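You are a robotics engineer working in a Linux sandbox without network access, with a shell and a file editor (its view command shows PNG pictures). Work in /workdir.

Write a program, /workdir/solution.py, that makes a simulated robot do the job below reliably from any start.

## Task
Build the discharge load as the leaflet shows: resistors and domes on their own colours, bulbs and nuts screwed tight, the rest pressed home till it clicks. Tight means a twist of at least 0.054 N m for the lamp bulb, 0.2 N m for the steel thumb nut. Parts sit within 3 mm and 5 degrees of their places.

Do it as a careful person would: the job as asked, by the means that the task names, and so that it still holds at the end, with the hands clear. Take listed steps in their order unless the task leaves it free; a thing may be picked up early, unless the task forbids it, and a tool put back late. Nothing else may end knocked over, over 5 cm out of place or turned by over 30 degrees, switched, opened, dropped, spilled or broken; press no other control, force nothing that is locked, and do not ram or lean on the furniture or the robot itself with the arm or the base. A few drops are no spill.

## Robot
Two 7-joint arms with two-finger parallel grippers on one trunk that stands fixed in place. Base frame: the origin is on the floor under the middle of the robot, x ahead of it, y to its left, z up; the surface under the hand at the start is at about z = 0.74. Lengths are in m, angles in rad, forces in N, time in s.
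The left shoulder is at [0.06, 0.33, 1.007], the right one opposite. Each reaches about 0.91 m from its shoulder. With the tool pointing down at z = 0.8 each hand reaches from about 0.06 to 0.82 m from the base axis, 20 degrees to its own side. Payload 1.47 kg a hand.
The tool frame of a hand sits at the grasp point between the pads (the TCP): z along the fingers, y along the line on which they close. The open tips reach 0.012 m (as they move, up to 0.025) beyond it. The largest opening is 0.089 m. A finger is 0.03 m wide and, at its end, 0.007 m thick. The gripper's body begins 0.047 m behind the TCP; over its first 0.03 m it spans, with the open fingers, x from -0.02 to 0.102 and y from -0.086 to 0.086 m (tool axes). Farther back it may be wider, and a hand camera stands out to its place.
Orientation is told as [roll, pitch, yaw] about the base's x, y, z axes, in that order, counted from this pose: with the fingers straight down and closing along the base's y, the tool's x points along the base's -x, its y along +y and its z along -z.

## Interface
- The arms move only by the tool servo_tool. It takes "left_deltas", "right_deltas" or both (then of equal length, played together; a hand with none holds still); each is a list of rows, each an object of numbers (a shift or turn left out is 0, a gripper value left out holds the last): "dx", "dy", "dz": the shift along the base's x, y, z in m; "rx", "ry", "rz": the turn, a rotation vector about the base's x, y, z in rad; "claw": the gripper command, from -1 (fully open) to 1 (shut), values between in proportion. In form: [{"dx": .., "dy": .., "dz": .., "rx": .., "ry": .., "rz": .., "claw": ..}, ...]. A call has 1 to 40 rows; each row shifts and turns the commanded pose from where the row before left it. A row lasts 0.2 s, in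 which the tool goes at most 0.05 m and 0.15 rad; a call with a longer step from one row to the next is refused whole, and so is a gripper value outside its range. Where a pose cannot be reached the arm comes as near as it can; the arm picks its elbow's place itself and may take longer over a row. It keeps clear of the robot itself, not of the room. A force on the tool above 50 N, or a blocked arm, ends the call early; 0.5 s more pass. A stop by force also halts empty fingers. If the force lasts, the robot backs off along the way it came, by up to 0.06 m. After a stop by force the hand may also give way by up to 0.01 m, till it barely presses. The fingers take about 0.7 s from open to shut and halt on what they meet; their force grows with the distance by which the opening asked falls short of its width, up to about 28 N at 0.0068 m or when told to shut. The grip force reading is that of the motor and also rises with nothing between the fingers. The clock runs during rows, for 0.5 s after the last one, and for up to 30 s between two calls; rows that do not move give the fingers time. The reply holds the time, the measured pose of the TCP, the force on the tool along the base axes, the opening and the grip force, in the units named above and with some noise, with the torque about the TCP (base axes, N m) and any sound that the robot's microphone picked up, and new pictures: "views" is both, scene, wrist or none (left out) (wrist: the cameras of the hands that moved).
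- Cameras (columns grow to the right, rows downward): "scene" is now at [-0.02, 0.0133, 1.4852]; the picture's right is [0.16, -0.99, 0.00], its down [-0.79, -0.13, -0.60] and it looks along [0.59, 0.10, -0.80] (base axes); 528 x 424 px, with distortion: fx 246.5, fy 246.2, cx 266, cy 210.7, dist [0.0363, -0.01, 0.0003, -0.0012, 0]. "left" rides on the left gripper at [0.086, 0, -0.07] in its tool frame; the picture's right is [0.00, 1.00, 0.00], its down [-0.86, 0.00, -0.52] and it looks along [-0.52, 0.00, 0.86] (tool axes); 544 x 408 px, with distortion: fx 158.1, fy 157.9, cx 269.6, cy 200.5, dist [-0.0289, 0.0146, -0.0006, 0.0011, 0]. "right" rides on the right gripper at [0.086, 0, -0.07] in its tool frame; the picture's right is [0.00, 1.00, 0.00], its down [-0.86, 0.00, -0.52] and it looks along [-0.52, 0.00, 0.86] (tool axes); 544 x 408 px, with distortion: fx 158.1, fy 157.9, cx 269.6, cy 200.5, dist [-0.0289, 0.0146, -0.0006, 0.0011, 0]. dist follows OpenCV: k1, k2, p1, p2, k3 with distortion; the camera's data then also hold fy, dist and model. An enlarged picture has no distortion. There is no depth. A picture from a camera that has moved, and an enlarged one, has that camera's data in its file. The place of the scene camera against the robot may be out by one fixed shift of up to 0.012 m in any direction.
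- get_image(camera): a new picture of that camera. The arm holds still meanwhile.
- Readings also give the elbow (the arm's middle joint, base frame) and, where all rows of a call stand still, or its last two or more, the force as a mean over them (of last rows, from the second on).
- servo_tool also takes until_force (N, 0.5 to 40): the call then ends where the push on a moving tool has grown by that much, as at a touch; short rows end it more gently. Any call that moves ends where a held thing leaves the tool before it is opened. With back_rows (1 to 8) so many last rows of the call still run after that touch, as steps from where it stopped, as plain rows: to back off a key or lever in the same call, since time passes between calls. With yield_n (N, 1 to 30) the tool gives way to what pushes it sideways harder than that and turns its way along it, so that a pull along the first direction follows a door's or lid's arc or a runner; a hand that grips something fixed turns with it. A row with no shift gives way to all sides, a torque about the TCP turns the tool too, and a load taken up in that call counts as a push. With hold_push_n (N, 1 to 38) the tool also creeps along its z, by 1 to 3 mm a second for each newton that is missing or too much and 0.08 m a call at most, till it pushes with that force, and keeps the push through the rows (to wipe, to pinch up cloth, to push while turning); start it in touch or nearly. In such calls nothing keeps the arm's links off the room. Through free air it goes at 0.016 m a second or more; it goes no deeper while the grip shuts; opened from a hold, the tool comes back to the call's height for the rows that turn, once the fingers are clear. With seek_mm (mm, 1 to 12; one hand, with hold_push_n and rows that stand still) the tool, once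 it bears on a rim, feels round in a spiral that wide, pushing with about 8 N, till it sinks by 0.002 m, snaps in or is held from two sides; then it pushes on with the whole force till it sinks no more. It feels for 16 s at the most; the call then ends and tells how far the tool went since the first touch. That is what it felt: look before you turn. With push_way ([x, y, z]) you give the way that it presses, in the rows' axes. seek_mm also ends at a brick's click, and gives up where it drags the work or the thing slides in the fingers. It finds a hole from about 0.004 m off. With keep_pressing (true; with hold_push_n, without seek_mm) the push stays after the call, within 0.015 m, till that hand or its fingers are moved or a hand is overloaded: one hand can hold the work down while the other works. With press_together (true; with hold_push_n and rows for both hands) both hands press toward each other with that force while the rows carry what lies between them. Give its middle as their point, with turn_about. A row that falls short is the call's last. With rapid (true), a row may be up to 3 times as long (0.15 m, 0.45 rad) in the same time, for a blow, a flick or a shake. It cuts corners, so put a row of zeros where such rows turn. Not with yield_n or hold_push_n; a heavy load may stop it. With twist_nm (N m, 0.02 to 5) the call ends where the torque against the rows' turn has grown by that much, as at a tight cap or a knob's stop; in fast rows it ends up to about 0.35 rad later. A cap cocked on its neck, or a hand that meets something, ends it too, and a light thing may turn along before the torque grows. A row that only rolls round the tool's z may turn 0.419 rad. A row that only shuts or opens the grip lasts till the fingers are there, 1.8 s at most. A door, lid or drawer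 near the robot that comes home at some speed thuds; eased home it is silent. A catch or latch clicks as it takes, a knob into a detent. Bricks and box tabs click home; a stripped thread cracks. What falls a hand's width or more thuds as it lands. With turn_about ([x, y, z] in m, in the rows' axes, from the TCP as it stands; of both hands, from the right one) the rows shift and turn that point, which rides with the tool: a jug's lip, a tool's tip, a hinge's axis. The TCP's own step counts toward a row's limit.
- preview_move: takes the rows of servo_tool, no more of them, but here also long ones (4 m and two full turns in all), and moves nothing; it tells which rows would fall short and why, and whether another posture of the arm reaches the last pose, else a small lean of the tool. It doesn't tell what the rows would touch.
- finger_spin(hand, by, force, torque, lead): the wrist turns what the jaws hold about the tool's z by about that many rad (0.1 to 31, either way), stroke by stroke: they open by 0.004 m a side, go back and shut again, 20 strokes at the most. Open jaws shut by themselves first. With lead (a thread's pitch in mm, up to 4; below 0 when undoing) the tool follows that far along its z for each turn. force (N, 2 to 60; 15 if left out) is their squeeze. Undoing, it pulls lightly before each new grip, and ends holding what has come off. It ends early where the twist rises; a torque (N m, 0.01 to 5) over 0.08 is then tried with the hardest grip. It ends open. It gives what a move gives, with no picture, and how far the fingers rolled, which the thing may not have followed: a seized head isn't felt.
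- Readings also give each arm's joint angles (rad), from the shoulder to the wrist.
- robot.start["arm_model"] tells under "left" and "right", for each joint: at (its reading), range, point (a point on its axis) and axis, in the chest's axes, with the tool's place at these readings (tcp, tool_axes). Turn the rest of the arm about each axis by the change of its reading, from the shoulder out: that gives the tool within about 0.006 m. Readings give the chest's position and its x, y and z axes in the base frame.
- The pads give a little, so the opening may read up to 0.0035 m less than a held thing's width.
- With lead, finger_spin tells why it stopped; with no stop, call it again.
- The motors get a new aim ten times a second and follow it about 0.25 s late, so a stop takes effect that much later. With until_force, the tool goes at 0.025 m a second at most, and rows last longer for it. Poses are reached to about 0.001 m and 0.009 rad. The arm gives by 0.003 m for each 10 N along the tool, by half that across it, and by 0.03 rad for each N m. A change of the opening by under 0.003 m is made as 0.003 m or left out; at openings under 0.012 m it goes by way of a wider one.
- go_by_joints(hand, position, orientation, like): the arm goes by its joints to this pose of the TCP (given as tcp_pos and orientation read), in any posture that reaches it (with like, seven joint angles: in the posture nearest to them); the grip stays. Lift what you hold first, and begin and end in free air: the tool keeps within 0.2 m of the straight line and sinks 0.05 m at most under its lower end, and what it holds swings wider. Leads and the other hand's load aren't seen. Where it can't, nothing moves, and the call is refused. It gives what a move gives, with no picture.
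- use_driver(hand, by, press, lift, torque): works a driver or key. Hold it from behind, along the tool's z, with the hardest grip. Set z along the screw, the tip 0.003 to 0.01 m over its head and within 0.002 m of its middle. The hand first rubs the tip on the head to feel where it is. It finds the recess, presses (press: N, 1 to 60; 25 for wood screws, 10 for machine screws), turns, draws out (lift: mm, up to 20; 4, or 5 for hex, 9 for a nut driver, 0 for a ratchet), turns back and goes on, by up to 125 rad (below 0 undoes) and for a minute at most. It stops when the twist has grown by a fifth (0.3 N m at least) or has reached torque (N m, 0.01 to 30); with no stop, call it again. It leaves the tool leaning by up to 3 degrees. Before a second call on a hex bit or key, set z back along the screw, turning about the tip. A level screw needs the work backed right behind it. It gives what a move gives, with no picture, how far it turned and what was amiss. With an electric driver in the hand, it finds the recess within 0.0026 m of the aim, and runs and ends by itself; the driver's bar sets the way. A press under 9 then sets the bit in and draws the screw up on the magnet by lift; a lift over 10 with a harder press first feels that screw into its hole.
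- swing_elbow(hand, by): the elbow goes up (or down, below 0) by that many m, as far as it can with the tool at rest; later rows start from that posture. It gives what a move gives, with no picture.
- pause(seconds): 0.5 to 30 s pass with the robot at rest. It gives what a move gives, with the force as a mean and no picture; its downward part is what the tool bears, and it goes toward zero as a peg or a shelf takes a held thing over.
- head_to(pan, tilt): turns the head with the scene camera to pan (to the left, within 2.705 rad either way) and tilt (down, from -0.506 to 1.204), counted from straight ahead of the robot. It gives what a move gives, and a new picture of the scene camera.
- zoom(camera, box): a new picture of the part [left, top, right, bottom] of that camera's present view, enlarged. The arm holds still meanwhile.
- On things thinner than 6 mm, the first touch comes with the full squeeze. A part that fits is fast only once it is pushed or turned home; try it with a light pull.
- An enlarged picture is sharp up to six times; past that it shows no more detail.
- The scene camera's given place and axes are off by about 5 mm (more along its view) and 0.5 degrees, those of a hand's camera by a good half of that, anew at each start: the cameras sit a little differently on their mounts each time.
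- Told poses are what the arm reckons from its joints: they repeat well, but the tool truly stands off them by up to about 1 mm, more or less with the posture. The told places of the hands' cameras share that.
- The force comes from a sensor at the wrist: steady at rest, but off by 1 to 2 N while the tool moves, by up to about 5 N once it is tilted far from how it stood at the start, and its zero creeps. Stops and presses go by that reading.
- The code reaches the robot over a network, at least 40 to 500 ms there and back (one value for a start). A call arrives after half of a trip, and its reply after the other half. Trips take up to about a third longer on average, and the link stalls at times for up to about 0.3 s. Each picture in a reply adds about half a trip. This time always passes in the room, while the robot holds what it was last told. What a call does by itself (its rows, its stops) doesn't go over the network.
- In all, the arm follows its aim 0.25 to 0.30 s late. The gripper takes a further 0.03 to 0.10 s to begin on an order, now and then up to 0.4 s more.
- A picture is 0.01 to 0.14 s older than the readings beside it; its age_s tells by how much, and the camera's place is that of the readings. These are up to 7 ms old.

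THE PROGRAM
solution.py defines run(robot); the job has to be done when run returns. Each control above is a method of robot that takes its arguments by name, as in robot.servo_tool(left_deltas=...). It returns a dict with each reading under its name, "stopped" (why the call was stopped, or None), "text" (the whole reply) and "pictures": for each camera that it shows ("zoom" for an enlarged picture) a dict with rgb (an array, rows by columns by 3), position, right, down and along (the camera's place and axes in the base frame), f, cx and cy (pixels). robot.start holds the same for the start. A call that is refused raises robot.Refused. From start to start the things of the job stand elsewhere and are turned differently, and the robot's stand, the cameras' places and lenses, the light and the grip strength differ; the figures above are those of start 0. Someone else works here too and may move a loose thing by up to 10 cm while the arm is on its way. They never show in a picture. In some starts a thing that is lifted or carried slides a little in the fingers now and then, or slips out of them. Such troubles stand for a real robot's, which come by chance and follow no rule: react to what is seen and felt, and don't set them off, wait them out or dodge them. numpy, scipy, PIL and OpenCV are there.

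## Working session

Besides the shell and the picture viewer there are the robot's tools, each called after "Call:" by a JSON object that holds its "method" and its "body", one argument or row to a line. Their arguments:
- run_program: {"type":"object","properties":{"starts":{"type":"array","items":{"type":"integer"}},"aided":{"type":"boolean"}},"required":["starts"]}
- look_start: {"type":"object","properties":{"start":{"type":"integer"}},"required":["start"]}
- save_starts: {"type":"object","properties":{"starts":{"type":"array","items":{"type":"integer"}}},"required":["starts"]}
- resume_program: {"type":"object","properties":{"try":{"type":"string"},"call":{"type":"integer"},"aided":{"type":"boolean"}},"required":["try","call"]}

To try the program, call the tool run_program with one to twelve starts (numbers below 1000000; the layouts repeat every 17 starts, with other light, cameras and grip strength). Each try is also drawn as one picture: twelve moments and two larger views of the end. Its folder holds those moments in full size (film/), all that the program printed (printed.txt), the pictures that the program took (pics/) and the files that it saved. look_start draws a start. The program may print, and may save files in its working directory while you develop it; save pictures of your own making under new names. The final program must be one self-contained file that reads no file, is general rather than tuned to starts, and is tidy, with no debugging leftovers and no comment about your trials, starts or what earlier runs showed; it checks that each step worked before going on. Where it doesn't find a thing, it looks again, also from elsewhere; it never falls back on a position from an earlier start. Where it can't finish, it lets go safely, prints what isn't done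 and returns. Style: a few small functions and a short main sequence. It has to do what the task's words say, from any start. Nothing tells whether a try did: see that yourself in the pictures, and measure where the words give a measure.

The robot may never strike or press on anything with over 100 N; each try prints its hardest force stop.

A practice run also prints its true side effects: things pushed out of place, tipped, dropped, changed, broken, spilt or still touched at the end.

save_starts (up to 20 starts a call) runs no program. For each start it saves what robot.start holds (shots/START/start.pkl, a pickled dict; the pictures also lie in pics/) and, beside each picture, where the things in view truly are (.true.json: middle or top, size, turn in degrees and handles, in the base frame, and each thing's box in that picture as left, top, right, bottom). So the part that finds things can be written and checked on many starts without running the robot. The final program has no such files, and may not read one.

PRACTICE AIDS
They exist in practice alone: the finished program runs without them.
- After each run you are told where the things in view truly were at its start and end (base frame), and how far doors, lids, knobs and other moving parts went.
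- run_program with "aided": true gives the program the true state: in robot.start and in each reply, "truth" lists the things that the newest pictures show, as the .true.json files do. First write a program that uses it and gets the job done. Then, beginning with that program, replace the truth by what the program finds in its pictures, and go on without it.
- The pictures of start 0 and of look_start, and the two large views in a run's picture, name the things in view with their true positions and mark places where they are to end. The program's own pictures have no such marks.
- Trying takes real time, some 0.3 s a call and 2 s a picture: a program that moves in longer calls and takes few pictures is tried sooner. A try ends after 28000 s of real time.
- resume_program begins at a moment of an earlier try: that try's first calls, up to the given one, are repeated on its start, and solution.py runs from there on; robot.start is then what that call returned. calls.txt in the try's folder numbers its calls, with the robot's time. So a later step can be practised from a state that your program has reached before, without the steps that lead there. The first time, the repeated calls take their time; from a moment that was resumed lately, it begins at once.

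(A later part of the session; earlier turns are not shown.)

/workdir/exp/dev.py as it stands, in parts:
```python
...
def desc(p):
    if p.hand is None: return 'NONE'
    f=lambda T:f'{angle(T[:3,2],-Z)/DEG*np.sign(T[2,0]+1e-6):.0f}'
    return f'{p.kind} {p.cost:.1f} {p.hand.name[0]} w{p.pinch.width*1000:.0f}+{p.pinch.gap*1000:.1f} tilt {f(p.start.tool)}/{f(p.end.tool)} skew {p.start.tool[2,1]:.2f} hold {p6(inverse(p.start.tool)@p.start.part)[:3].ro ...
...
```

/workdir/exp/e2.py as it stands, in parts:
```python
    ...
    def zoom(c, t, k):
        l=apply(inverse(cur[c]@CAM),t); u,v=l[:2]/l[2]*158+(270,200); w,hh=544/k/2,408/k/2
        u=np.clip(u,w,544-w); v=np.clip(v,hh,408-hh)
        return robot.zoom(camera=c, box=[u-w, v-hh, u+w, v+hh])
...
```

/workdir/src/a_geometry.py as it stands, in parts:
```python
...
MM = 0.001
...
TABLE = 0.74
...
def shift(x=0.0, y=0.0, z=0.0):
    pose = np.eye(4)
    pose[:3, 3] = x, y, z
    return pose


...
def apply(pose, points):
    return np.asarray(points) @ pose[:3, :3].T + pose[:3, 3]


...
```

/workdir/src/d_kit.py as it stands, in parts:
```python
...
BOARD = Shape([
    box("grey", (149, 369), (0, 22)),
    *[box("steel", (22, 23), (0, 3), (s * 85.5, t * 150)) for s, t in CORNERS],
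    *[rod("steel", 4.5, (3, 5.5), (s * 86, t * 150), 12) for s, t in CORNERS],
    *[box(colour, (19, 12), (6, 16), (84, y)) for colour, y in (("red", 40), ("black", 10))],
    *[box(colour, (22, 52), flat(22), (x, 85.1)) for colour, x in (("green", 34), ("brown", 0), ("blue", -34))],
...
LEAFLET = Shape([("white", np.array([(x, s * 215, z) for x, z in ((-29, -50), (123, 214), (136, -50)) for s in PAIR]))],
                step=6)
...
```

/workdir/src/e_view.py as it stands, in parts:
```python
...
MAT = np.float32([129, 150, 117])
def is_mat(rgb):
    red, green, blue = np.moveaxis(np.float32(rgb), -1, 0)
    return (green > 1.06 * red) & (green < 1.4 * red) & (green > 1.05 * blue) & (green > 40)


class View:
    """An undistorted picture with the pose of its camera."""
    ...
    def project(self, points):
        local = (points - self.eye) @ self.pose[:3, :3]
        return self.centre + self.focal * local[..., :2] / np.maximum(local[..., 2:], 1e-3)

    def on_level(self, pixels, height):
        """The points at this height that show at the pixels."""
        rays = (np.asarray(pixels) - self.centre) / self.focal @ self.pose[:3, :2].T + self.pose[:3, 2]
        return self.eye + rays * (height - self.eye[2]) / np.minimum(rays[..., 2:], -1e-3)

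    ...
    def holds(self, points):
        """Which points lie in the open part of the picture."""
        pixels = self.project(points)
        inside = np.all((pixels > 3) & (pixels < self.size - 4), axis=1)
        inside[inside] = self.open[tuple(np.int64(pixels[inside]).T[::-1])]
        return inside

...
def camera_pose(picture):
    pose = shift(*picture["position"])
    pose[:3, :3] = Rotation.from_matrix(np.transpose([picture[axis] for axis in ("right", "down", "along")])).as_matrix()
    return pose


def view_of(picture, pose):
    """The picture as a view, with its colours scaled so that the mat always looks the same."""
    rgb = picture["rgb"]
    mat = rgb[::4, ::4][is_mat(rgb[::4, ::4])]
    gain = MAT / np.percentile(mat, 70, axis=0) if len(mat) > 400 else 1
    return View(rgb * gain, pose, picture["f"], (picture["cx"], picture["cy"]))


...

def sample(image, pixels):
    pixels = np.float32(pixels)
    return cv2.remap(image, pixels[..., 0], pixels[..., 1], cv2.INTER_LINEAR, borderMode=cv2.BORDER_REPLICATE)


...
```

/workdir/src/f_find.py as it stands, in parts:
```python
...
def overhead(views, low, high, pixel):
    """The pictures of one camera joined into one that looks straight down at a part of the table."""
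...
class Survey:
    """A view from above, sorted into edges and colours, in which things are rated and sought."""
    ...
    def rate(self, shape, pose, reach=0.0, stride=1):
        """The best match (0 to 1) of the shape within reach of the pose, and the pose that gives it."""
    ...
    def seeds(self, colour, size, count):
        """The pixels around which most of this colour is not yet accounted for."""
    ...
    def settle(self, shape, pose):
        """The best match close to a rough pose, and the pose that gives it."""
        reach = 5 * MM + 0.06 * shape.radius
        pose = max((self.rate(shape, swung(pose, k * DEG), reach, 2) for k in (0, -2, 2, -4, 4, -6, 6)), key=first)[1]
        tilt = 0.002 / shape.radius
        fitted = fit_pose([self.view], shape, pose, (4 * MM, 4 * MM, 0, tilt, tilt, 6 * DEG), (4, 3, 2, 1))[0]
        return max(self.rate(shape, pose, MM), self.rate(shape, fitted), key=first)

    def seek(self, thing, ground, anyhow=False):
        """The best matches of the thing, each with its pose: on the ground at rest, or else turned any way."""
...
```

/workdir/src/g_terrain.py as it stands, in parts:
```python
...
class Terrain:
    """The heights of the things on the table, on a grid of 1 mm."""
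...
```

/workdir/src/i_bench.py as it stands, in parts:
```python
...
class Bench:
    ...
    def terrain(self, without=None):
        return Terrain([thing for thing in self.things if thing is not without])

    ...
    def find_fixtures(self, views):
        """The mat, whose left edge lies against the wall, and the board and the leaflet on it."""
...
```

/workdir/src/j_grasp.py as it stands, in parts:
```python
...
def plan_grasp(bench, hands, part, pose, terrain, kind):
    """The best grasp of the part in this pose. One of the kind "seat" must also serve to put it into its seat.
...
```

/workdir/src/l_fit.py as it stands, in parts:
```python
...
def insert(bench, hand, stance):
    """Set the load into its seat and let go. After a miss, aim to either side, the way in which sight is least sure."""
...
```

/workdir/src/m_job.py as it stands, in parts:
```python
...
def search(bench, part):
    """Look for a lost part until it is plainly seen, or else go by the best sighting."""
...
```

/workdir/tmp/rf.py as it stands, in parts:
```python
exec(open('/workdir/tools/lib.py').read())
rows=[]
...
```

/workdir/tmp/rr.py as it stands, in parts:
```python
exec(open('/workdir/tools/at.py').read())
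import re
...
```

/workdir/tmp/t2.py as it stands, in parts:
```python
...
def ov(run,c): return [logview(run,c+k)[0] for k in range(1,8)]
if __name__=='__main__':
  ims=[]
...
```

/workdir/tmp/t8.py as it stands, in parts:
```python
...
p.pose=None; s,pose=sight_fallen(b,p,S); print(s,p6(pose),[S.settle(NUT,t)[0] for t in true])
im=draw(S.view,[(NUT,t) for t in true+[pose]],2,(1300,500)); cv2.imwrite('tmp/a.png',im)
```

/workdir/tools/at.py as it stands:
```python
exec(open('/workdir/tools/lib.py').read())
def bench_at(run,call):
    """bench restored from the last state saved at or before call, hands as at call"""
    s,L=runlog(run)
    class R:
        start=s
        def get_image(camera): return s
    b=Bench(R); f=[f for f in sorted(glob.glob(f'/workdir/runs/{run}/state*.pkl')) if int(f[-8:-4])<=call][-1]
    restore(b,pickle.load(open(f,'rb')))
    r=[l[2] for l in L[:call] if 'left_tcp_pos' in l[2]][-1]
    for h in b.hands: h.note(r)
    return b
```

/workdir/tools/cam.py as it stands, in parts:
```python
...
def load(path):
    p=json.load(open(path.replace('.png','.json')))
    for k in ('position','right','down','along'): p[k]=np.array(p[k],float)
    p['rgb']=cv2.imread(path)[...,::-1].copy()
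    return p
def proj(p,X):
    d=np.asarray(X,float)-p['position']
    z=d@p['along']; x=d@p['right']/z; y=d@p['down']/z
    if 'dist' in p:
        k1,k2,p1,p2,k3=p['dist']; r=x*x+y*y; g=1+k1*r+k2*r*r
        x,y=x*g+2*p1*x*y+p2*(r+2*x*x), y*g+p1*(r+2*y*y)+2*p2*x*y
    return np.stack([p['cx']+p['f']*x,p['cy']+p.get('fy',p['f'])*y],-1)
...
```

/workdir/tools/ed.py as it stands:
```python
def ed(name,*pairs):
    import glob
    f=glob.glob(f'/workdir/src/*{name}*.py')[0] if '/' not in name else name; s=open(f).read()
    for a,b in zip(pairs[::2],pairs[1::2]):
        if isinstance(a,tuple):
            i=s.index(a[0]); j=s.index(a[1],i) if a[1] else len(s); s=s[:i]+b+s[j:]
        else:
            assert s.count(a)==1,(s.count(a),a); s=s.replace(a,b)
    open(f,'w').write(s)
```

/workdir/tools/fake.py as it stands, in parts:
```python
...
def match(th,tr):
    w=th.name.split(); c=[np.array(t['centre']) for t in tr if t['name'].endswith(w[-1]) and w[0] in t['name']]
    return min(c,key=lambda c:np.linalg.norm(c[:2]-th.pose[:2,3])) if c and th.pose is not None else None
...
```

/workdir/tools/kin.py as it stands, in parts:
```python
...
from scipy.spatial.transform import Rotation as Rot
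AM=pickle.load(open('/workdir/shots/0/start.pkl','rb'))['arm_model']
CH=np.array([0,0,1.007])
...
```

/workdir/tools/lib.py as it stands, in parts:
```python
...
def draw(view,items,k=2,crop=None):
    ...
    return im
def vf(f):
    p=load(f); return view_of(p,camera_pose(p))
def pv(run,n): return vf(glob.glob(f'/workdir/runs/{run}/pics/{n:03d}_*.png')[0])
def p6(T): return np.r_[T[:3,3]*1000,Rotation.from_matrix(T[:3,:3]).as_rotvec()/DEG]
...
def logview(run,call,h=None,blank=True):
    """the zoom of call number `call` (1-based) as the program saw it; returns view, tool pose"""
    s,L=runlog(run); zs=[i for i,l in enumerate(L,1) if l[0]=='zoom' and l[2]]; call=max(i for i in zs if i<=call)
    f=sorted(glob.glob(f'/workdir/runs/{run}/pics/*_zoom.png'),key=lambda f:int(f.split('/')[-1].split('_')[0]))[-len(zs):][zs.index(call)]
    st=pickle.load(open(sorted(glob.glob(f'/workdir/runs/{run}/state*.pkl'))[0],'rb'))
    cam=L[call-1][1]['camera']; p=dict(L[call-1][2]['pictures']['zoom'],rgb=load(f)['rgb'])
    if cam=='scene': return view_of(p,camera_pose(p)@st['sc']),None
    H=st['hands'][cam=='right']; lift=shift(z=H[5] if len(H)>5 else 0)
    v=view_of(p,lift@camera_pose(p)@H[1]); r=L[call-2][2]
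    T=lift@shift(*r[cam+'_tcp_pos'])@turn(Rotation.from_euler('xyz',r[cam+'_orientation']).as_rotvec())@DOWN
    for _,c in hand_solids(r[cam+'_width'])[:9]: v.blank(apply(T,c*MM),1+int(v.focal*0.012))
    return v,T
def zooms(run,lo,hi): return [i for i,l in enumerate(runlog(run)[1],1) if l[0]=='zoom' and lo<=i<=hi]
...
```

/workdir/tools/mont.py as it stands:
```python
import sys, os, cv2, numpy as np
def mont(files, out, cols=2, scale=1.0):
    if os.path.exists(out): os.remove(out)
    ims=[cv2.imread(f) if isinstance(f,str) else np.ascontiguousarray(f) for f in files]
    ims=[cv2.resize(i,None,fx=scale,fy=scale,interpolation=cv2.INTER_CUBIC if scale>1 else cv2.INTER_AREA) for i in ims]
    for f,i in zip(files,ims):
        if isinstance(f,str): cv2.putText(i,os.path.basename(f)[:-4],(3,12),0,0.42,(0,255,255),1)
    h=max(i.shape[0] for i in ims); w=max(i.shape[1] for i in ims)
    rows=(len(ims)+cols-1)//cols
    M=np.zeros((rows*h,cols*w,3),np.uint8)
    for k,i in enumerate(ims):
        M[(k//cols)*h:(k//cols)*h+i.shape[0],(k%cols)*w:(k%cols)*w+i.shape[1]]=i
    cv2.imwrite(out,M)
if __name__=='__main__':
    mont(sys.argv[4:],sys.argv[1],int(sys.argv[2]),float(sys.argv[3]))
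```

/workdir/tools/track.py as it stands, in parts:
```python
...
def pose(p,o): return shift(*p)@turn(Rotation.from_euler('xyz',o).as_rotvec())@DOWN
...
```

```bash
cd /workdir && cat > tmp/fx.py <<'E'
exec(open('/workdir/tools/lib.py').read())
def first_views(run): return [vf(f) for f in sorted(glob.glob(f'/workdir/runs/{run}/pics/0[01]*_zoom.png'))[:7]]
def mk():
    class R:
        start=pickle.load(open(f'/workdir/shots/0/start.pkl','rb'))
        def get_image(camera): return R.start
    return Bench(R)
if __name__=='__main__':
    b=mk(); views=first_views('028_start79')
    try: b.find_fixtures(views)
    except Trouble as e: print(e)
    S=Survey(overhead(views,*b.mat,1.5*MM)); seeds=list(S.seeds('grey',BOARD.girth,10)); print(seeds,[S.view.on_level(p,0.76) for p in seeds])
    m=S.seek(b.board,Terrain([])); print([(s,p6(p)) for s,p in m])
    r=S.rate(BOARD,shift(0.603,0.086,TABLE),0.05,2); print(r[0],p6(r[1])); r=S.settle(BOARD,r[1]); print(r[0],p6(r[1]))
    ev=S.likeness['grey']/(S.likeness['grey']+S.explained)
    mont([draw(S.view,[(BOARD,r[1])],1),np.uint8(ev*255)[...,None].repeat(3,2)],'tmp/a.png',2,0.9)
    px=np.int64(S.view.project(apply(r[1],[(0.06,0.12,0.022),(-0.06,0.12,0.022),(-0.06,0,0.022)]))); print(S.view.rgb[px[:,1],px[:,0]])
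E
python tmp/fx.py
```

```text
the board is not to be seen
[] []
[]
0.0 [603.  86. 740.   0.   0.   0.]
0.0 [603.  86. 740.   0.   0.   0.]Traceback (most recent call last):
  File "/workdir/tmp/fx.py", line 17, in <module>
    px=np.int64(S.view.project(apply(r[1],[(0.06,0.12,0.022),(-0.06,0.12,0.022),(-0.06,0,0.022)]))); print(S.view.rgb[px[:,1],px[:,0]])
                                                                                                           ~~~~~~~~~~^^^^^^^^^^^^^^^^^
IndexError: index -255 is out of bounds for axis 0 with size 39
```

View /workdir/tmp/a.png

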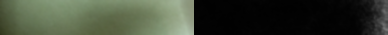

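```bash
cd /workdir && cat > tmp/mc.py <<'E'
exec(open('/workdir/tools/lib.py').read())
from cam import proj
out=[]
for f in sorted(glob.glob('runs/*/pics/000_*.png'))+sorted(glob.glob('shots/*/pics/000_*.png')):
    p=load(f); P=np.array([(x,y,0.74) for x in np.arange(0.3,0.5,0.01) for y in np.arange(-0.4,0.45,0.01)])
    uv=proj(p,P); h,w=p['rgb'].shape[:2]; ok=(uv>0).all(1)&(uv[:,0]<w-1)&(uv[:,1]<(h-1 if 'scene' in f else h*0.45))&((P-p['position'])@p['along']>0.1)
    if ok.sum()<30: continue
    c=np.median(p['rgb'][uv[ok,1].astype(int),uv[ok,0].astype(int)],0); out.append((f.split('/')[1].split('start')[-1],f.split('_')[-1][:-4],round(c[1]/c[0],3),round(c[1]/c[2],3),c[1]))
out=sorted(set(out),key=lambda o:o[2]); print(len(out))
for cam in ('scene','left','right'):
    o=[x for x in out if x[1]==cam]; a=np.array([x[2:] for x in o]); print(cam,len(o),a.min(0),a.mean(0),a.max(0),a.std(0).round(3)*100,[(x[0],float(x[2])) for x in o[:4]])
E
python tmp/mc.py; grep -n "is_mat" src/*.py
```

```text
141
scene 47 [  1.02   1.18 120.  ] [  1.15   1.28 145.13] [  1.22   1.39 177.  ] [   4.     4.3 1306.5] [('79', 1.016), ('29', 1.034), ('53', 1.089), ('13', 1.096)]
left 47 [  1.09   1.18 112.  ] [  1.16   1.26 151.01] [  1.24   1.39 189.  ] [   3.     4.2 1502.7] [('51', 1.09), ('83', 1.114), ('80', 1.116), ('27', 1.12)]
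right 47 [  1.08   1.15 111.  ] [  1.15   1.27 153.43] [  1.24   1.37 226.  ] [   2.9    3.8 1916.9] [('58', 1.083), ('65', 1.1), ('73', 1.113), ('26', 1.116)]
src/e_view.py:8:def is_mat(rgb):
src/e_view.py:99:    mat = rgb[::4, ::4][is_mat(rgb[::4, ::4])]
src/i_bench.py:137:        mat = cv2.morphologyEx(is_mat(view.rgb) * view.open, cv2.MORPH_OPEN, np.ones((7, 7)))
```

```bash
cd /workdir && ls runs/028_start74/v04[4-6]*.jpg runs/028_start82/v0[34]*.jpg; awk -F'[][]' '$2>=446 && $2<=470' runs/028_start74/notes.txt | cut -c1-220;  awk -F'[][]' '$2>=330 && $2<=450' runs/028_start82/notes.txt | cut -c1-200 | grep -v "at grasp"; python tools/mont.py tmp/a.png 1 0.9 runs/028_start74/v0459.jpg runs/028_start82/v034*.jpg runs/028_start82/v035*.jpg
```

```text
runs/028_start74/v0446.jpg
runs/028_start74/v0459.jpg
runs/028_start74/v0468.jpg
runs/028_start82/v0300.jpg
runs/028_start82/v0309.jpg
runs/028_start82/v0312.jpg
runs/028_start82/v0323.jpg
runs/028_start82/v0330.jpg
runs/028_start82/v0343.jpg
runs/028_start82/v0358.jpg
runs/028_start82/v0371.jpg
runs/028_start82/v0374.jpg
runs/028_start82/v0393.jpg
runs/028_start82/v0398.jpg
runs/028_start82/v0416.jpg
runs/028_start82/v0435.jpg
runs/028_start82/v0448.jpg
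[446] board [ 0.2 -0.   0.2  0.  -0.   0. ] 0.7676
[446] inspect [ 0.1 -0.1  1.3 -0.3  0.2  0. ] 0.6694 TRUE p bulb d=[-0.1 58.   9. ] tilt 0 yaw -56.0 own 0
[446] ===== link plug 8
[446] plan link plug look 5.1 r w40+3.0 tilt 43/43 skew 0.00 hold [-12.  -0.  21.]
[459] refined link plug [ 881.  -399.2  745.7   85.3   56.9  -85.3] [0.69 0.78 0.7  0.79 0.85 0.69] TRUE k plug d=[ 0.  -0.8  0.3] tilt 90 yaw -22.0 own 90
[459] plan link plug look 5.4 r w40+3.0 tilt 30/30 skew 0.00 hold [-12.   0.  21.]
[459] TROUBLE the fingers cannot get at it
[459] ===== link plug 8
[459] plan link plug look 5.5 r w40+3.0 tilt 30/30 skew 0.00 hold [-12.  -0.  21.]
[468] refined link plug [ 881.  -399.2  745.9   85.9   57.5  -85.3] [0.76 0.83 0.76 0.83 0.84 0.76] TRUE k plug d=[ 0.  -0.8  0.1] tilt 90 yaw -22.0 own 90
[468] plan link plug look 5.5 r w40+3.0 tilt 45/45 skew -0.01 hold [-12.   0.  21.]
[468] TROUBLE the fingers cannot get at it
[468] ===== link plug 8
[330] board [ 0.  -0.5 -0.2  0.  -0.   0. ] 0.6875
[330] inspect [ 0.   0.  -1.3  0.1 -0.   0.1] 0.7001 TRUE e fuse d=[-0.4  0.   1.2] tilt 0 yaw 90.0 own 0
[330] ===== fuse 6
[330] plan fuse aside 16.6 r w14+12.2 tilt 57/57 skew -0.17 hold [-23. -12.  13.]
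[343] refined fuse [ 894.5 -230.   746.1  -86.4  157.8    0.7] [0.58 0.7  0.59 0.72 0.57 0.58] TRUE e fuse d=[-0.5 -1.   0.9] tilt 0 yaw -33.0 own 180
[343] plan fuse aside 17.6 r w14+12.2 tilt 57/57 skew -0.18 hold [-23. -12.  15.]
[346] width 0.0 0.0141
[348] TROUBLE the fingers did not get hold of it
[348] ===== fuse 6
[348] plan fuse aside 18.1 r w14+12.2 tilt 57/57 skew -0.18 hold [-23. -12.  15.]
[358] refined fuse [ 882.9 -220.7  744.8  112.8   31.  -108. ] [0.02 0.05 0.38 0.6  0.57 0.38] TRUE e fuse d=[-0.9 -1.3  2.2] tilt 56 yaw -59.0 own 93
[358] plan fuse look 4.5 r w51+3.0 tilt 45/45 skew -0.00 hold [-12.  -0.  21.]
[358] TROUBLE the fingers cannot get at it
[358] ===== fuse 6
[358] plan fuse look 5.6 r w51+3.0 tilt 45/45 skew -0.00 hold [-12.  -0.  21.]
[371] refined fuse [ 882.7 -221.6  745.8  112.9   31.  -108.3] [0.55 0.65 0.57 0.66 0.43 0.56] TRUE e fuse d=[-0.7 -0.4  1.2] tilt 56 yaw -59.0 own 93
[371] plan fuse aside 22.7 r w14+12.2 tilt 42/42 skew -0.34 hold [-30. -12.  22.]
[374] refined fuse [ 882.6 -221.6  746.2  112.8   31.4 -108.2] [0.44 0.52 0.44 0.53 0.43 0.43] TRUE e fuse d=[-0.6 -0.4  0.8] tilt 56 yaw -59.0 own 93
[377] width 0.0 0.0141
[379] TROUBLE the fingers did not get hold of it
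[379] ===== fuse 6
[379] plan fuse aside 22.4 r w14+12.2 tilt 42/42 skew -0.34 hold [-30. -12.  22.]
[393] refined fuse [ 878.5 -214.3  746.5 -114.   -20.6 -118.7] [0.51 0.61 0.53 0.62 0.4  0.52] TRUE e fuse d=[-0.5 -0.7  0.5] tilt 79 yaw -69.0 own 88
[393] plan fuse aside 20.9 r w14+12.2 tilt 57/57 skew 0.18 hold [ -5. -12.  34.]
[398] refined fuse [ 878.2 -214.6  746.5 -113.8  -20.2 -118.3] [0.52 0.63 0.54 0.65 0.4  0.53] TRUE e fuse d=[-0.2 -0.4  0.5] tilt 79 yaw -69.0 own 88
[401] width 0.0 0.0141
[403] TROUBLE the fingers did not get hold of it
[403] ===== fuse 6
[403] plan fuse aside 19.8 r w14+12.2 tilt 57/57 skew 0.17 hold [ -5. -12.  34.]
[404] NO WAY inf [ 889.8 -318.9  870.8 -119.9  -77.6  -72.3]
[416] refined fuse [ 886.9 -204.7  746.2 -138.   -17.9  -99.8] [0.03 0.09 0.47 0.61 0.4  0.46] TRUE e fuse d=[-0.9 -0.3  0.8] tilt 56 yaw -75.0 own 108
[416] plan fuse aside 24.1 r w14+12.2 tilt 57/57 skew 0.17 hold [ -5. -12.  35.]
[419] width 0.0 0.0141
[421] TROUBLE the fingers did not get hold of it
[421] ===== fuse 6
[421] plan fuse aside 23.7 r w14+12.2 tilt 57/57 skew 0.17 hold [ -5. -12.  35.]
[435] refined fuse [ 893.4 -197.8  746.1   13.  -103.7    8.9] [0.04 0.11 0.45 0.59 0.4  0.43] TRUE e fuse d=[-0.4 -0.2  0.9] tilt 56 yaw -76.0 own 104
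[435] plan fuse look 5.0 r w51+3.0 tilt 45/45 skew -0.01 hold [-12.   0.  20.]
[435] TROUBLE the fingers cannot get at it
[435] ===== fuse 6
[435] plan fuse look 4.4 r w51+3.0 tilt 45/45 skew -0.01 hold [-12.   0.  20.]
[448] refined fuse [ 893.3 -197.7  745.9   12.3 -103.8    9.7] [0.49 0.63 0.49 0.64 0.4  0.47] TRUE e fuse d=[-0.3 -0.3  1.1] tilt 56 yaw -76.0 own 104
[448] plan fuse look 3.6 r w51+3.0 tilt 45/45 skew 0.00 hold [-12.  -0.  20.]
[448] TROUBLE the fingers cannot get at it
[448] ===== fuse 6
```

View /workdir/tmp/a.png

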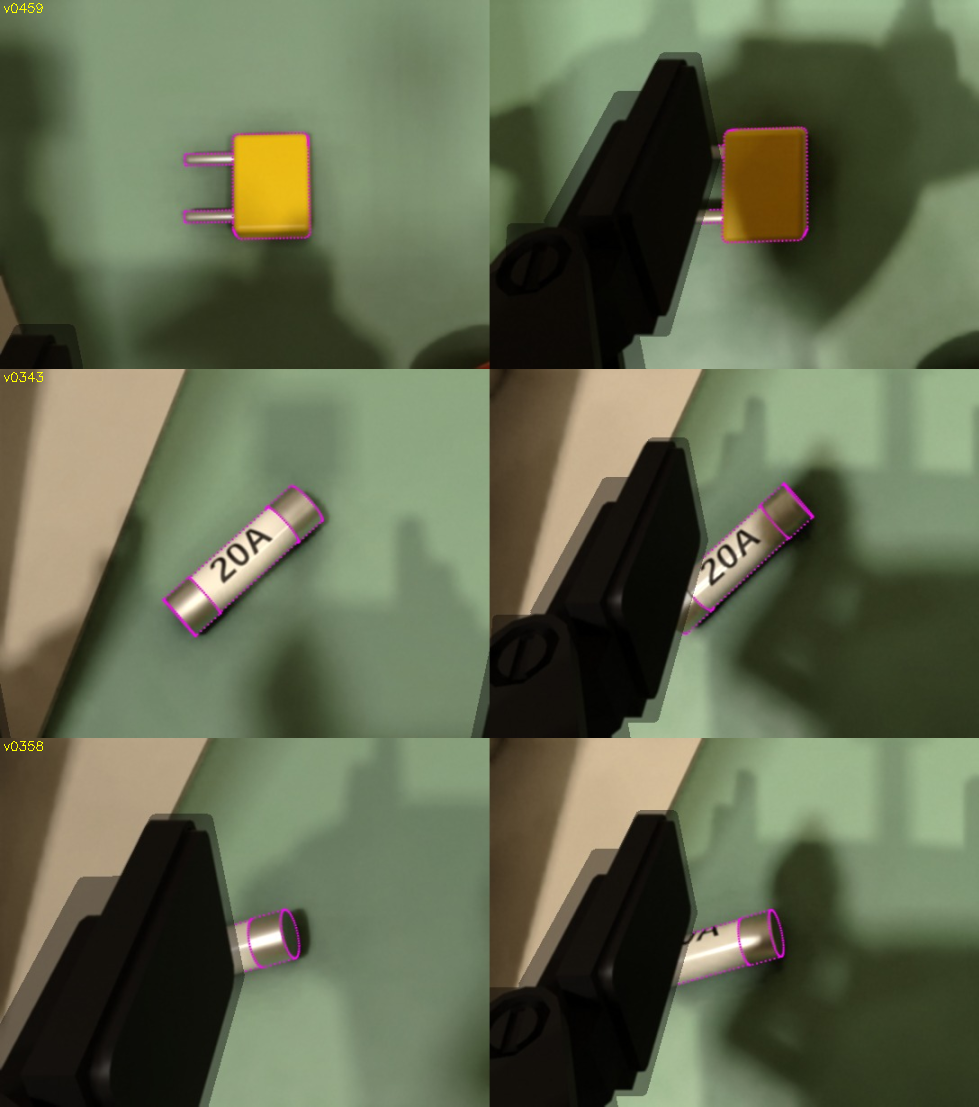

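```bash
cd /workdir && cat > tmp/e.py <<'E'
import sys; sys.path.insert(0,'tools')
from ed import ed
ed('e_view',
('def view_of(picture, pose):','def sample('),
'''def view_of(picture, pose, gain=1.0):
    return View(picture["rgb"] * gain, pose, picture["f"], (picture["cx"], picture["cy"]))


def lens_of(picture):
    """A camera's focal length, centre and size, and its colour cast, judged by the mat just ahead of the robot."""
    view = view_of(picture, camera_pose(picture))
    ahead = np.array([(x, y, TABLE) for x in np.arange(0.3, 0.5, 0.01) for y in np.arange(-0.4, 0.45, 0.01)])
    mat = sample(view.rgb, view.project(ahead[None, view.holds(ahead)]))
    return view.focal, view.centre, view.size, np.median(mat, axis=(0, 1)) / MAT


def enlarged(robot, camera, lens, aim, correction):
    """A new, enlarged view, with its colours scaled so that the mat always looks the same.

    The aim gives its middle (right, down) and half its height, all at unit distance.
    """
    focal, centre, size, cast = lens
    half = size / 2 * np.clip(2 * aim[2] * focal / size[1], 1 / 6, 0.9)
    middle = np.clip(centre + np.multiply(focal, aim[:2]), half + 1, size - half - 1)
    picture = robot.zoom(camera=camera, box=np.r_[middle - half, middle + half].tolist())["pictures"]["zoom"]
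    pixels = picture["rgb"][::4, ::4]
    if len(mat := pixels[is_mat(pixels / cast)]) > 400:
        cast = np.percentile(mat, 70, axis=0) / MAT
    return view_of(picture, camera_pose(picture) @ correction, 1 / cast)


''')
ed('/workdir/tools/lib.py',
'''def vf(f):
    p=load(f); return view_of(p,camera_pose(p))''',
'''_view_of=view_of
def bal(p,pose,folder,cam):
    cast=lens_of(load(f'{folder}/000_{cam}.png'))[3]; px=p['rgb'][::4,::4]; mat=px[is_mat(px/cast)]
    if len(mat)>400: cast=np.percentile(mat,70,axis=0)/MAT
    return _view_of(p,pose,1/cast)
def vf(f,cam='scene'):
    p=load(f); return bal(p,camera_pose(p),f.rsplit('/',1)[0],cam)''',
"view_of(p,camera_pose(p)@st['sc'])","bal(p,camera_pose(p)@st['sc'],f.rsplit('/',1)[0],cam)",
"view_of(p,lift@camera_pose(p)@H[1])","bal(p,lift@camera_pose(p)@H[1],f.rsplit('/',1)[0],cam)")
E
python tmp/e.py; python tmp/fx.py; cat > tmp/g1.py <<'E'
exec(open('/workdir/tools/at.py').read())
note=print
b=bench_at('028_start74',468); part=b.parts[8]; h=b.hands[1]; part.misses=0
for t in b.things:
    if t.pose is not None and np.linalg.norm((t.pose-part.pose)[:2,3])<0.3: print(t.name,p6(t.pose),t.score)
T=b.terrain(without=part)
for kind,ter in (('look',T),('aside',Terrain([])),('aside',T)): print(desc(plan_grasp(b,[h],part,part.pose,ter,kind)))
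ims=[np.uint8(np.clip((b.terrain().heights[700:1150,250:800]-TABLE)*3000,0,255))[::-1,::-1,None].repeat(3,2)]
b=bench_at('028_start82',348); part=b.parts[6]; part.misses=0
for t in b.things:
    if t.pose is not None and np.linalg.norm((t.pose-part.pose)[:2,3])<0.3: print(t.name,p6(t.pose),t.score)
print(apply(b.leaflet.pose,LEAFLET.corners)*1000)
ims.append(np.uint8(np.clip((b.terrain().heights[700:1150,400:950]-TABLE)*3000,0,255))[::-1,::-1,None].repeat(3,2))
for run,lo,hi in (('028_start74',446,459),('028_start82',331,343)):
    b=bench_at(run,hi); v=logview(run,zooms(run,lo+1,hi)[0])[0]; ims.append(draw(v,[(t.shape,t.pose) for t in b.things if t.pose is not None and t.pose[0,3]>0.75],1))
mont(ims,'tmp/a.png',2,1)
E
python tmp/g1.py
```

```text
[array([336,   0]), array([438,  75]), array([282, 114]), array([441, 252]), array([315, 255]), array([210,   3]), array([540,   0]), array([531, 162]), array([561, 291])] [array([0.96, 0.19, 0.76]), array([0.85, 0.04, 0.76]), array([0.8 , 0.27, 0.76]), array([0.6 , 0.03, 0.76]), array([0.59, 0.22, 0.76]), array([0.96, 0.37, 0.76]), array([ 0.96, -0.11,  0.76]), array([ 0.73, -0.1 ,  0.76]), array([ 0.54, -0.14,  0.76])]
[(np.float32(0.20932965), array([952.17,  90.8 , 740.  ,   0.19,   0.05,  -5.36])), (np.float64(0.20309730032411363), array([999., 168., 740.,   0.,   0., 164.])), (np.float32(0.16682011), array([ 910.5,   93. ,  740. ,   -0. ,   -0. , -180. ])), (np.float32(0.20342658), array([835.5, 111. , 740. ,   0. ,   0. ,  -6. ])), (np.float32(0.16679475), array([ 891.,  177.,  740.,   -0.,   -0., -174.])), (np.float32(0.15849917), array([851.82, 158.44, 740.  ,  -0.05,  -0.02,  -7.97])), (np.float32(0.49873814), array([599.01,  92.76, 740.  ,   0.62,   0.39,  -1.55])), (np.float32(0.6933146), array([601.58,  92.8 , 740.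  ,  -0.16,   0.44,  -0.46])), (np.float32(0.13857399), array([718.5, 133.5, 740. ,   0. ,   0. ,  86. ])), (np.float32(0.14720023), array([ 601.5,  262.5,  740. ,   -0. ,   -0. , -180. ])), (np.float64(0.1126691515853177), array([997.5, 327. , 740. ,   0. ,   0. , -10. ])), (np.float64(0.1586283533069101), array([985.5, 279. , 740. ,   0. ,   0. , -80. ])), (np.float64(0.1201533164864489), array([1023.,  -27.,  740.,    0.,    0.,   84.])), (np.float32(0.21622033), array([943.29, -18.98, 740.  ,  -0.47,  -0.16, -95.81])), (np.float32(0.14582077), array([849. ,   4.5, 740. ,   0. ,   0. , 100. ])), (np.float32(0.11677714), array([726. ,  -4.5, 740. ,   0. ,   0. ,  90. ])), (np.float32(0.08315967), array([586.33, -53.4 , 740.  ,  -0.04,  -0.12, 169.44])), (np.float32(0.09728628), array([599.74, -56.32, 740.  ,   0.85,   0.25, 179.37]))]
0.60965157 [603.  92. 740.   0.   0.   0.]
0.6933179 [601.59  92.8  740.    -0.16   0.44  -0.46]
[[180.89 171.41 154.46]
 [185.32 175.11 160.5 ]
 [187.39 178.62 162.71]]
link plug [ 880.99 -399.25  745.89   85.89   57.54  -85.32] 0.0
link plug [ 658.4  -538.57  746.5     4.7    93.72   -5.97] 0.0
red dome [ 769.7  -442.52  758.4   125.35    0.75 -128.81] 0.0
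green dome [ 687.29 -441.04  758.4   -67.81   70.22   67.81] 0.0
thumb nut [ 742.27 -373.9   746.52    0.      0.      2.5 ] 0.0
NONE
aside 5.9 r w40+3.0 tilt 30/30 skew -0.01 hold [-12.   0.  21.]
NONE
leaflet [820.88  24.57 790.     0.     0.    -2.  ] 0.0
bulb [ 647.19 -110.88  794.     -0.     -0.     -0.3 ] 0.0
fuse [ 894.53 -230.02  746.1   -86.38  157.78    0.71] 0.0
link plug [ 746.31 -432.86  746.5   -13.89   91.57   14.65] 0.0
red dome [ 676.98 -232.08  758.4   -67.33   68.5    69.19] 0.0
thumb nut [ 714.92 -361.46  746.52    0.      0.      0.5 ] 0.0
thumb nut [ 745.96 -274.54  746.52    0.      0.      4.5 ] 0.0
[[ 784.4  -189.29  740.  ]
 [ 799.4   240.45  740.  ]
 [ 936.3  -194.6  1004.  ]
 [ 951.31  235.14 1004.  ]
 [ 949.3  -195.05  740.  ]
 [ 964.3   234.69  740.  ]]
```

View /workdir/tmp/a.png

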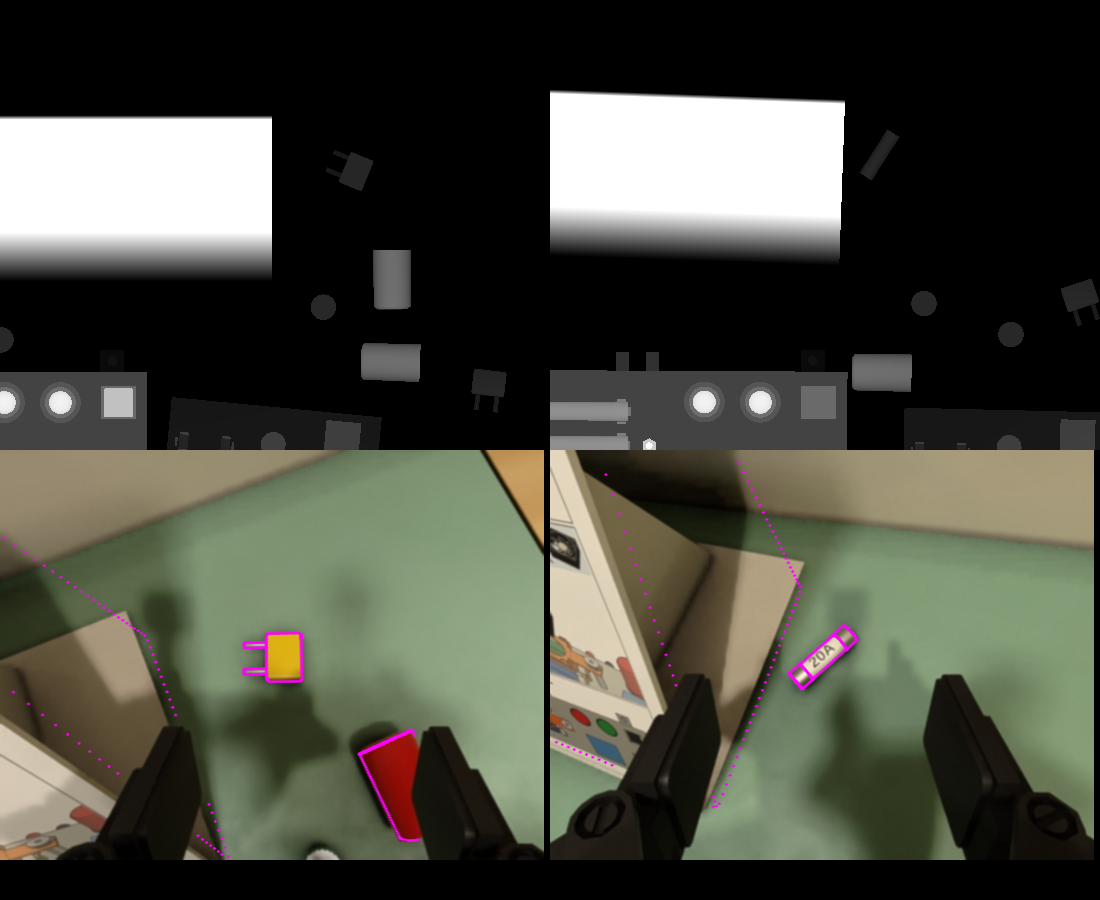

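```bash
cd /workdir && cat > tmp/tc.py <<'E'
import glob,re,sys
for f in sorted(glob.glob('runs/02[0-8]_*/notes.txt')):
    out=[];on=False
    for l in open(f):
        if '=====' in l:
            on=re.search(sys.argv[1],l)
            if on: out.append('|'+l.split()[-1]+':')
        if not on: continue
        m=re.match(r'\[\d+\] (touch|press|seek|top press|inspect) \[(.*?)\]',l)
        if m:
            v=[float(x) for x in m[2].split()]; out.append({'touch':'t','press':'p','seek':'s','top press':'T','inspect':'I'}[m[1]]+f'{v[2]:.1f}'+'*'*('snap' in l))
    if out: print(f[5:16].replace('start',''),re.sub(r'\|\d+: (?=\|)','',' '.join(out))[:330])
E
python tmp/tc.py 'resistor|fuse \d' | sed 's/ I-[0-9.]*//g'
```

```text
020_53 |1: t6.4 p-0.1* I0.3 |2: t6.5 p0.1* |0: t6.8 p-0.0* |5: t5.6 p2.5 I3.3 T0.3* |6:
021_51 |0: t5.9 p-0.6* |1: t6.2 p-0.2* |2: t6.3 p-0.1* |5: t6.4 p1.7 I0.6 T-0.4* |6: t6.1 p2.5 I1.6 T-0.9*
021_52 |0: t6.4 p-0.0* |1: t6.1 p-0.3* |2: t5.9 p-0.5* |5: t5.8 p2.5 I2.5 T0.7* |6: t6.3 p0.3*
021_53 |0: t6.7 p0.0* |1: t6.3 p-0.0* |2: t6.2 p-0.4* |5: t6.4 p3.0 I1.3 T0.9* |6: t6.0 p2.6 I2.0 T0.3*
021_54 |0: t6.7 p-0.2* |1: t6.6 p-0.2* |2: t6.5 p0.3* |5: t6.3 p2.8 T5.2 T5.7 |5: T5.4 T5.5 |5: T5.3 T5.8 |5: T5.5 T5.5 |6: t6.3 p2.7 I1.2 T0.1* |5: T5.5 T5.2 |5: T5.3 T6.1 |5: T6.0 T5.7 
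022_54 |5: T5.5 T5.8 T5.3 |5: t5.6 p4.8 I0.6 T6.4 I0.7 T6.3 I0.3 T4.7 |5: t4.5 p-2.1* |6: t6.1 p2.9 I1.7 T-0.0*
023_53 |0: t8.5 s0.5 p-0.7* |1: t8.4 s4.0 p3.8 T5.8 T6.1 T6.0 I7.6 |1: t8.8 s3.7 p3.7 I6.7 T6.3 I6.9 T5.7 I6.9 T6.2 I6.6 |1: t8.7 s3.5 p3.4 T5.8 I10.8 T5.7 T5.8 |1: t8.9 s4.1 p4.0 I2.9 T6.2 I2.1 T6.3 I1.6 T6.2 I1.6 |2: t8.2 s2.7 t9.2 s0.8 p-2.8* |1: t8.2 s4.9 p3.1 I9.2 T6.1 I9.3 T6.1 I9.4
023_65 |0: t8.0 s2.8 p2.9 T5.0 I9.0 T4.7 I9.3 T5.1 |0: t8.3 s2.0 p-1.0* |1: t9.1 s7.0 p3.8 I9.4 T5.2 I9.8 T5.3 I9.8 T5.0 I9.8 |1: t9.4 s3.1 p3.1 I5.4 T5.2 I5.4 T5.2 I5.4 T5.2 I5.5 |1: t9.3 s3.5 p3.6 I9.8 T5.5 I3.4 T5.3 I10.0 T5.5 I10.1 |1: t10.0 s5.0 p5.0 I7.9 |2: t8.1 s4.4 p3.1 T5.1 T4.5 T4.8 
025_53 |6: t5.1 p1.3 I0.6 T0.5* |5: t6.8 p5.2 I8.2 T6.4 I5.9 T6.2 I5.8 T6.1 I6.0 |5: t5.3 p-0.7* |0: t8.8 t6.3 p-0.4*
025_65 |5: t6.6 p5.1 I7.8 T4.1 I5.6 T4.1 I5.8 T4.3 I5.7 |5: t5.3 p-0.2* I0.5 |6:
026_65 |6: t3.7 p-2.1*
027_70 |0: t6.1 p-0.6* |1: t6.3 p-0.2* |2: t6.4 p-0.1* |5: t5.9 p1.3* I0.4 |6: t5.3 p-0.9*
027_71 |0: t6.2 p-0.4* |1: t6.7 p0.0* |2: t6.7 p0.2* |5: t5.3 p-1.1* |6: t5.5 p1.0*
027_72 |0: t6.4 p-0.1* |1: t6.2 p-0.2* |2: t6.6 p-0.1* |5: t5.1 p0.5* |6: t6.2 p0.0*
027_73 |0: t6.7 p-0.3* |1: t5.7 p-0.5* |2: t6.0 p-0.8* |5: t7.0 p0.7 T-0.9* |6: t5.1 p0.5*
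028_74 |0: t7.7 t7.7 t9.2 |0: t6.6 p-0.6* |1: t6.5 p-0.1* |2: t7.6 t7.0 p0.1* |5: t5.3 p1.4 I0.2 T-1.1* |6: t5.7 p1.2 I0.1 T-1.0*
028_76 |0: t5.3 p-0.7* |1: t6.5 p-0.4* |2: t6.3 p-0.6* |5: t5.8 p1.4 I0.2 T-0.9* |6: t5.8 p1.3* I0.0
028_80 |0: t6.4 p-0.4* |1: t6.3 p0.1* |2: t6.0 p-0.3* |5: t7.1 p4.1 I2.9 T-0.6* |6: t5.3 p1.6 I0.2 T-0.7*
028_82 |0: t6.0 p-0.8* |1: t7.0 p0.4* |2: t6.4 p-0.3* |5: t5.6 p1.2 I0.6 T-0.6* |6:
028_83 |0: t6.3 p-0.5* |1: t6.4 p0.2* |2: t8.0 t8.0 t9.1 |2: t6.0 p-0.3* |5: t5.8 p1.2* |6: t5.9 p0.6*
```

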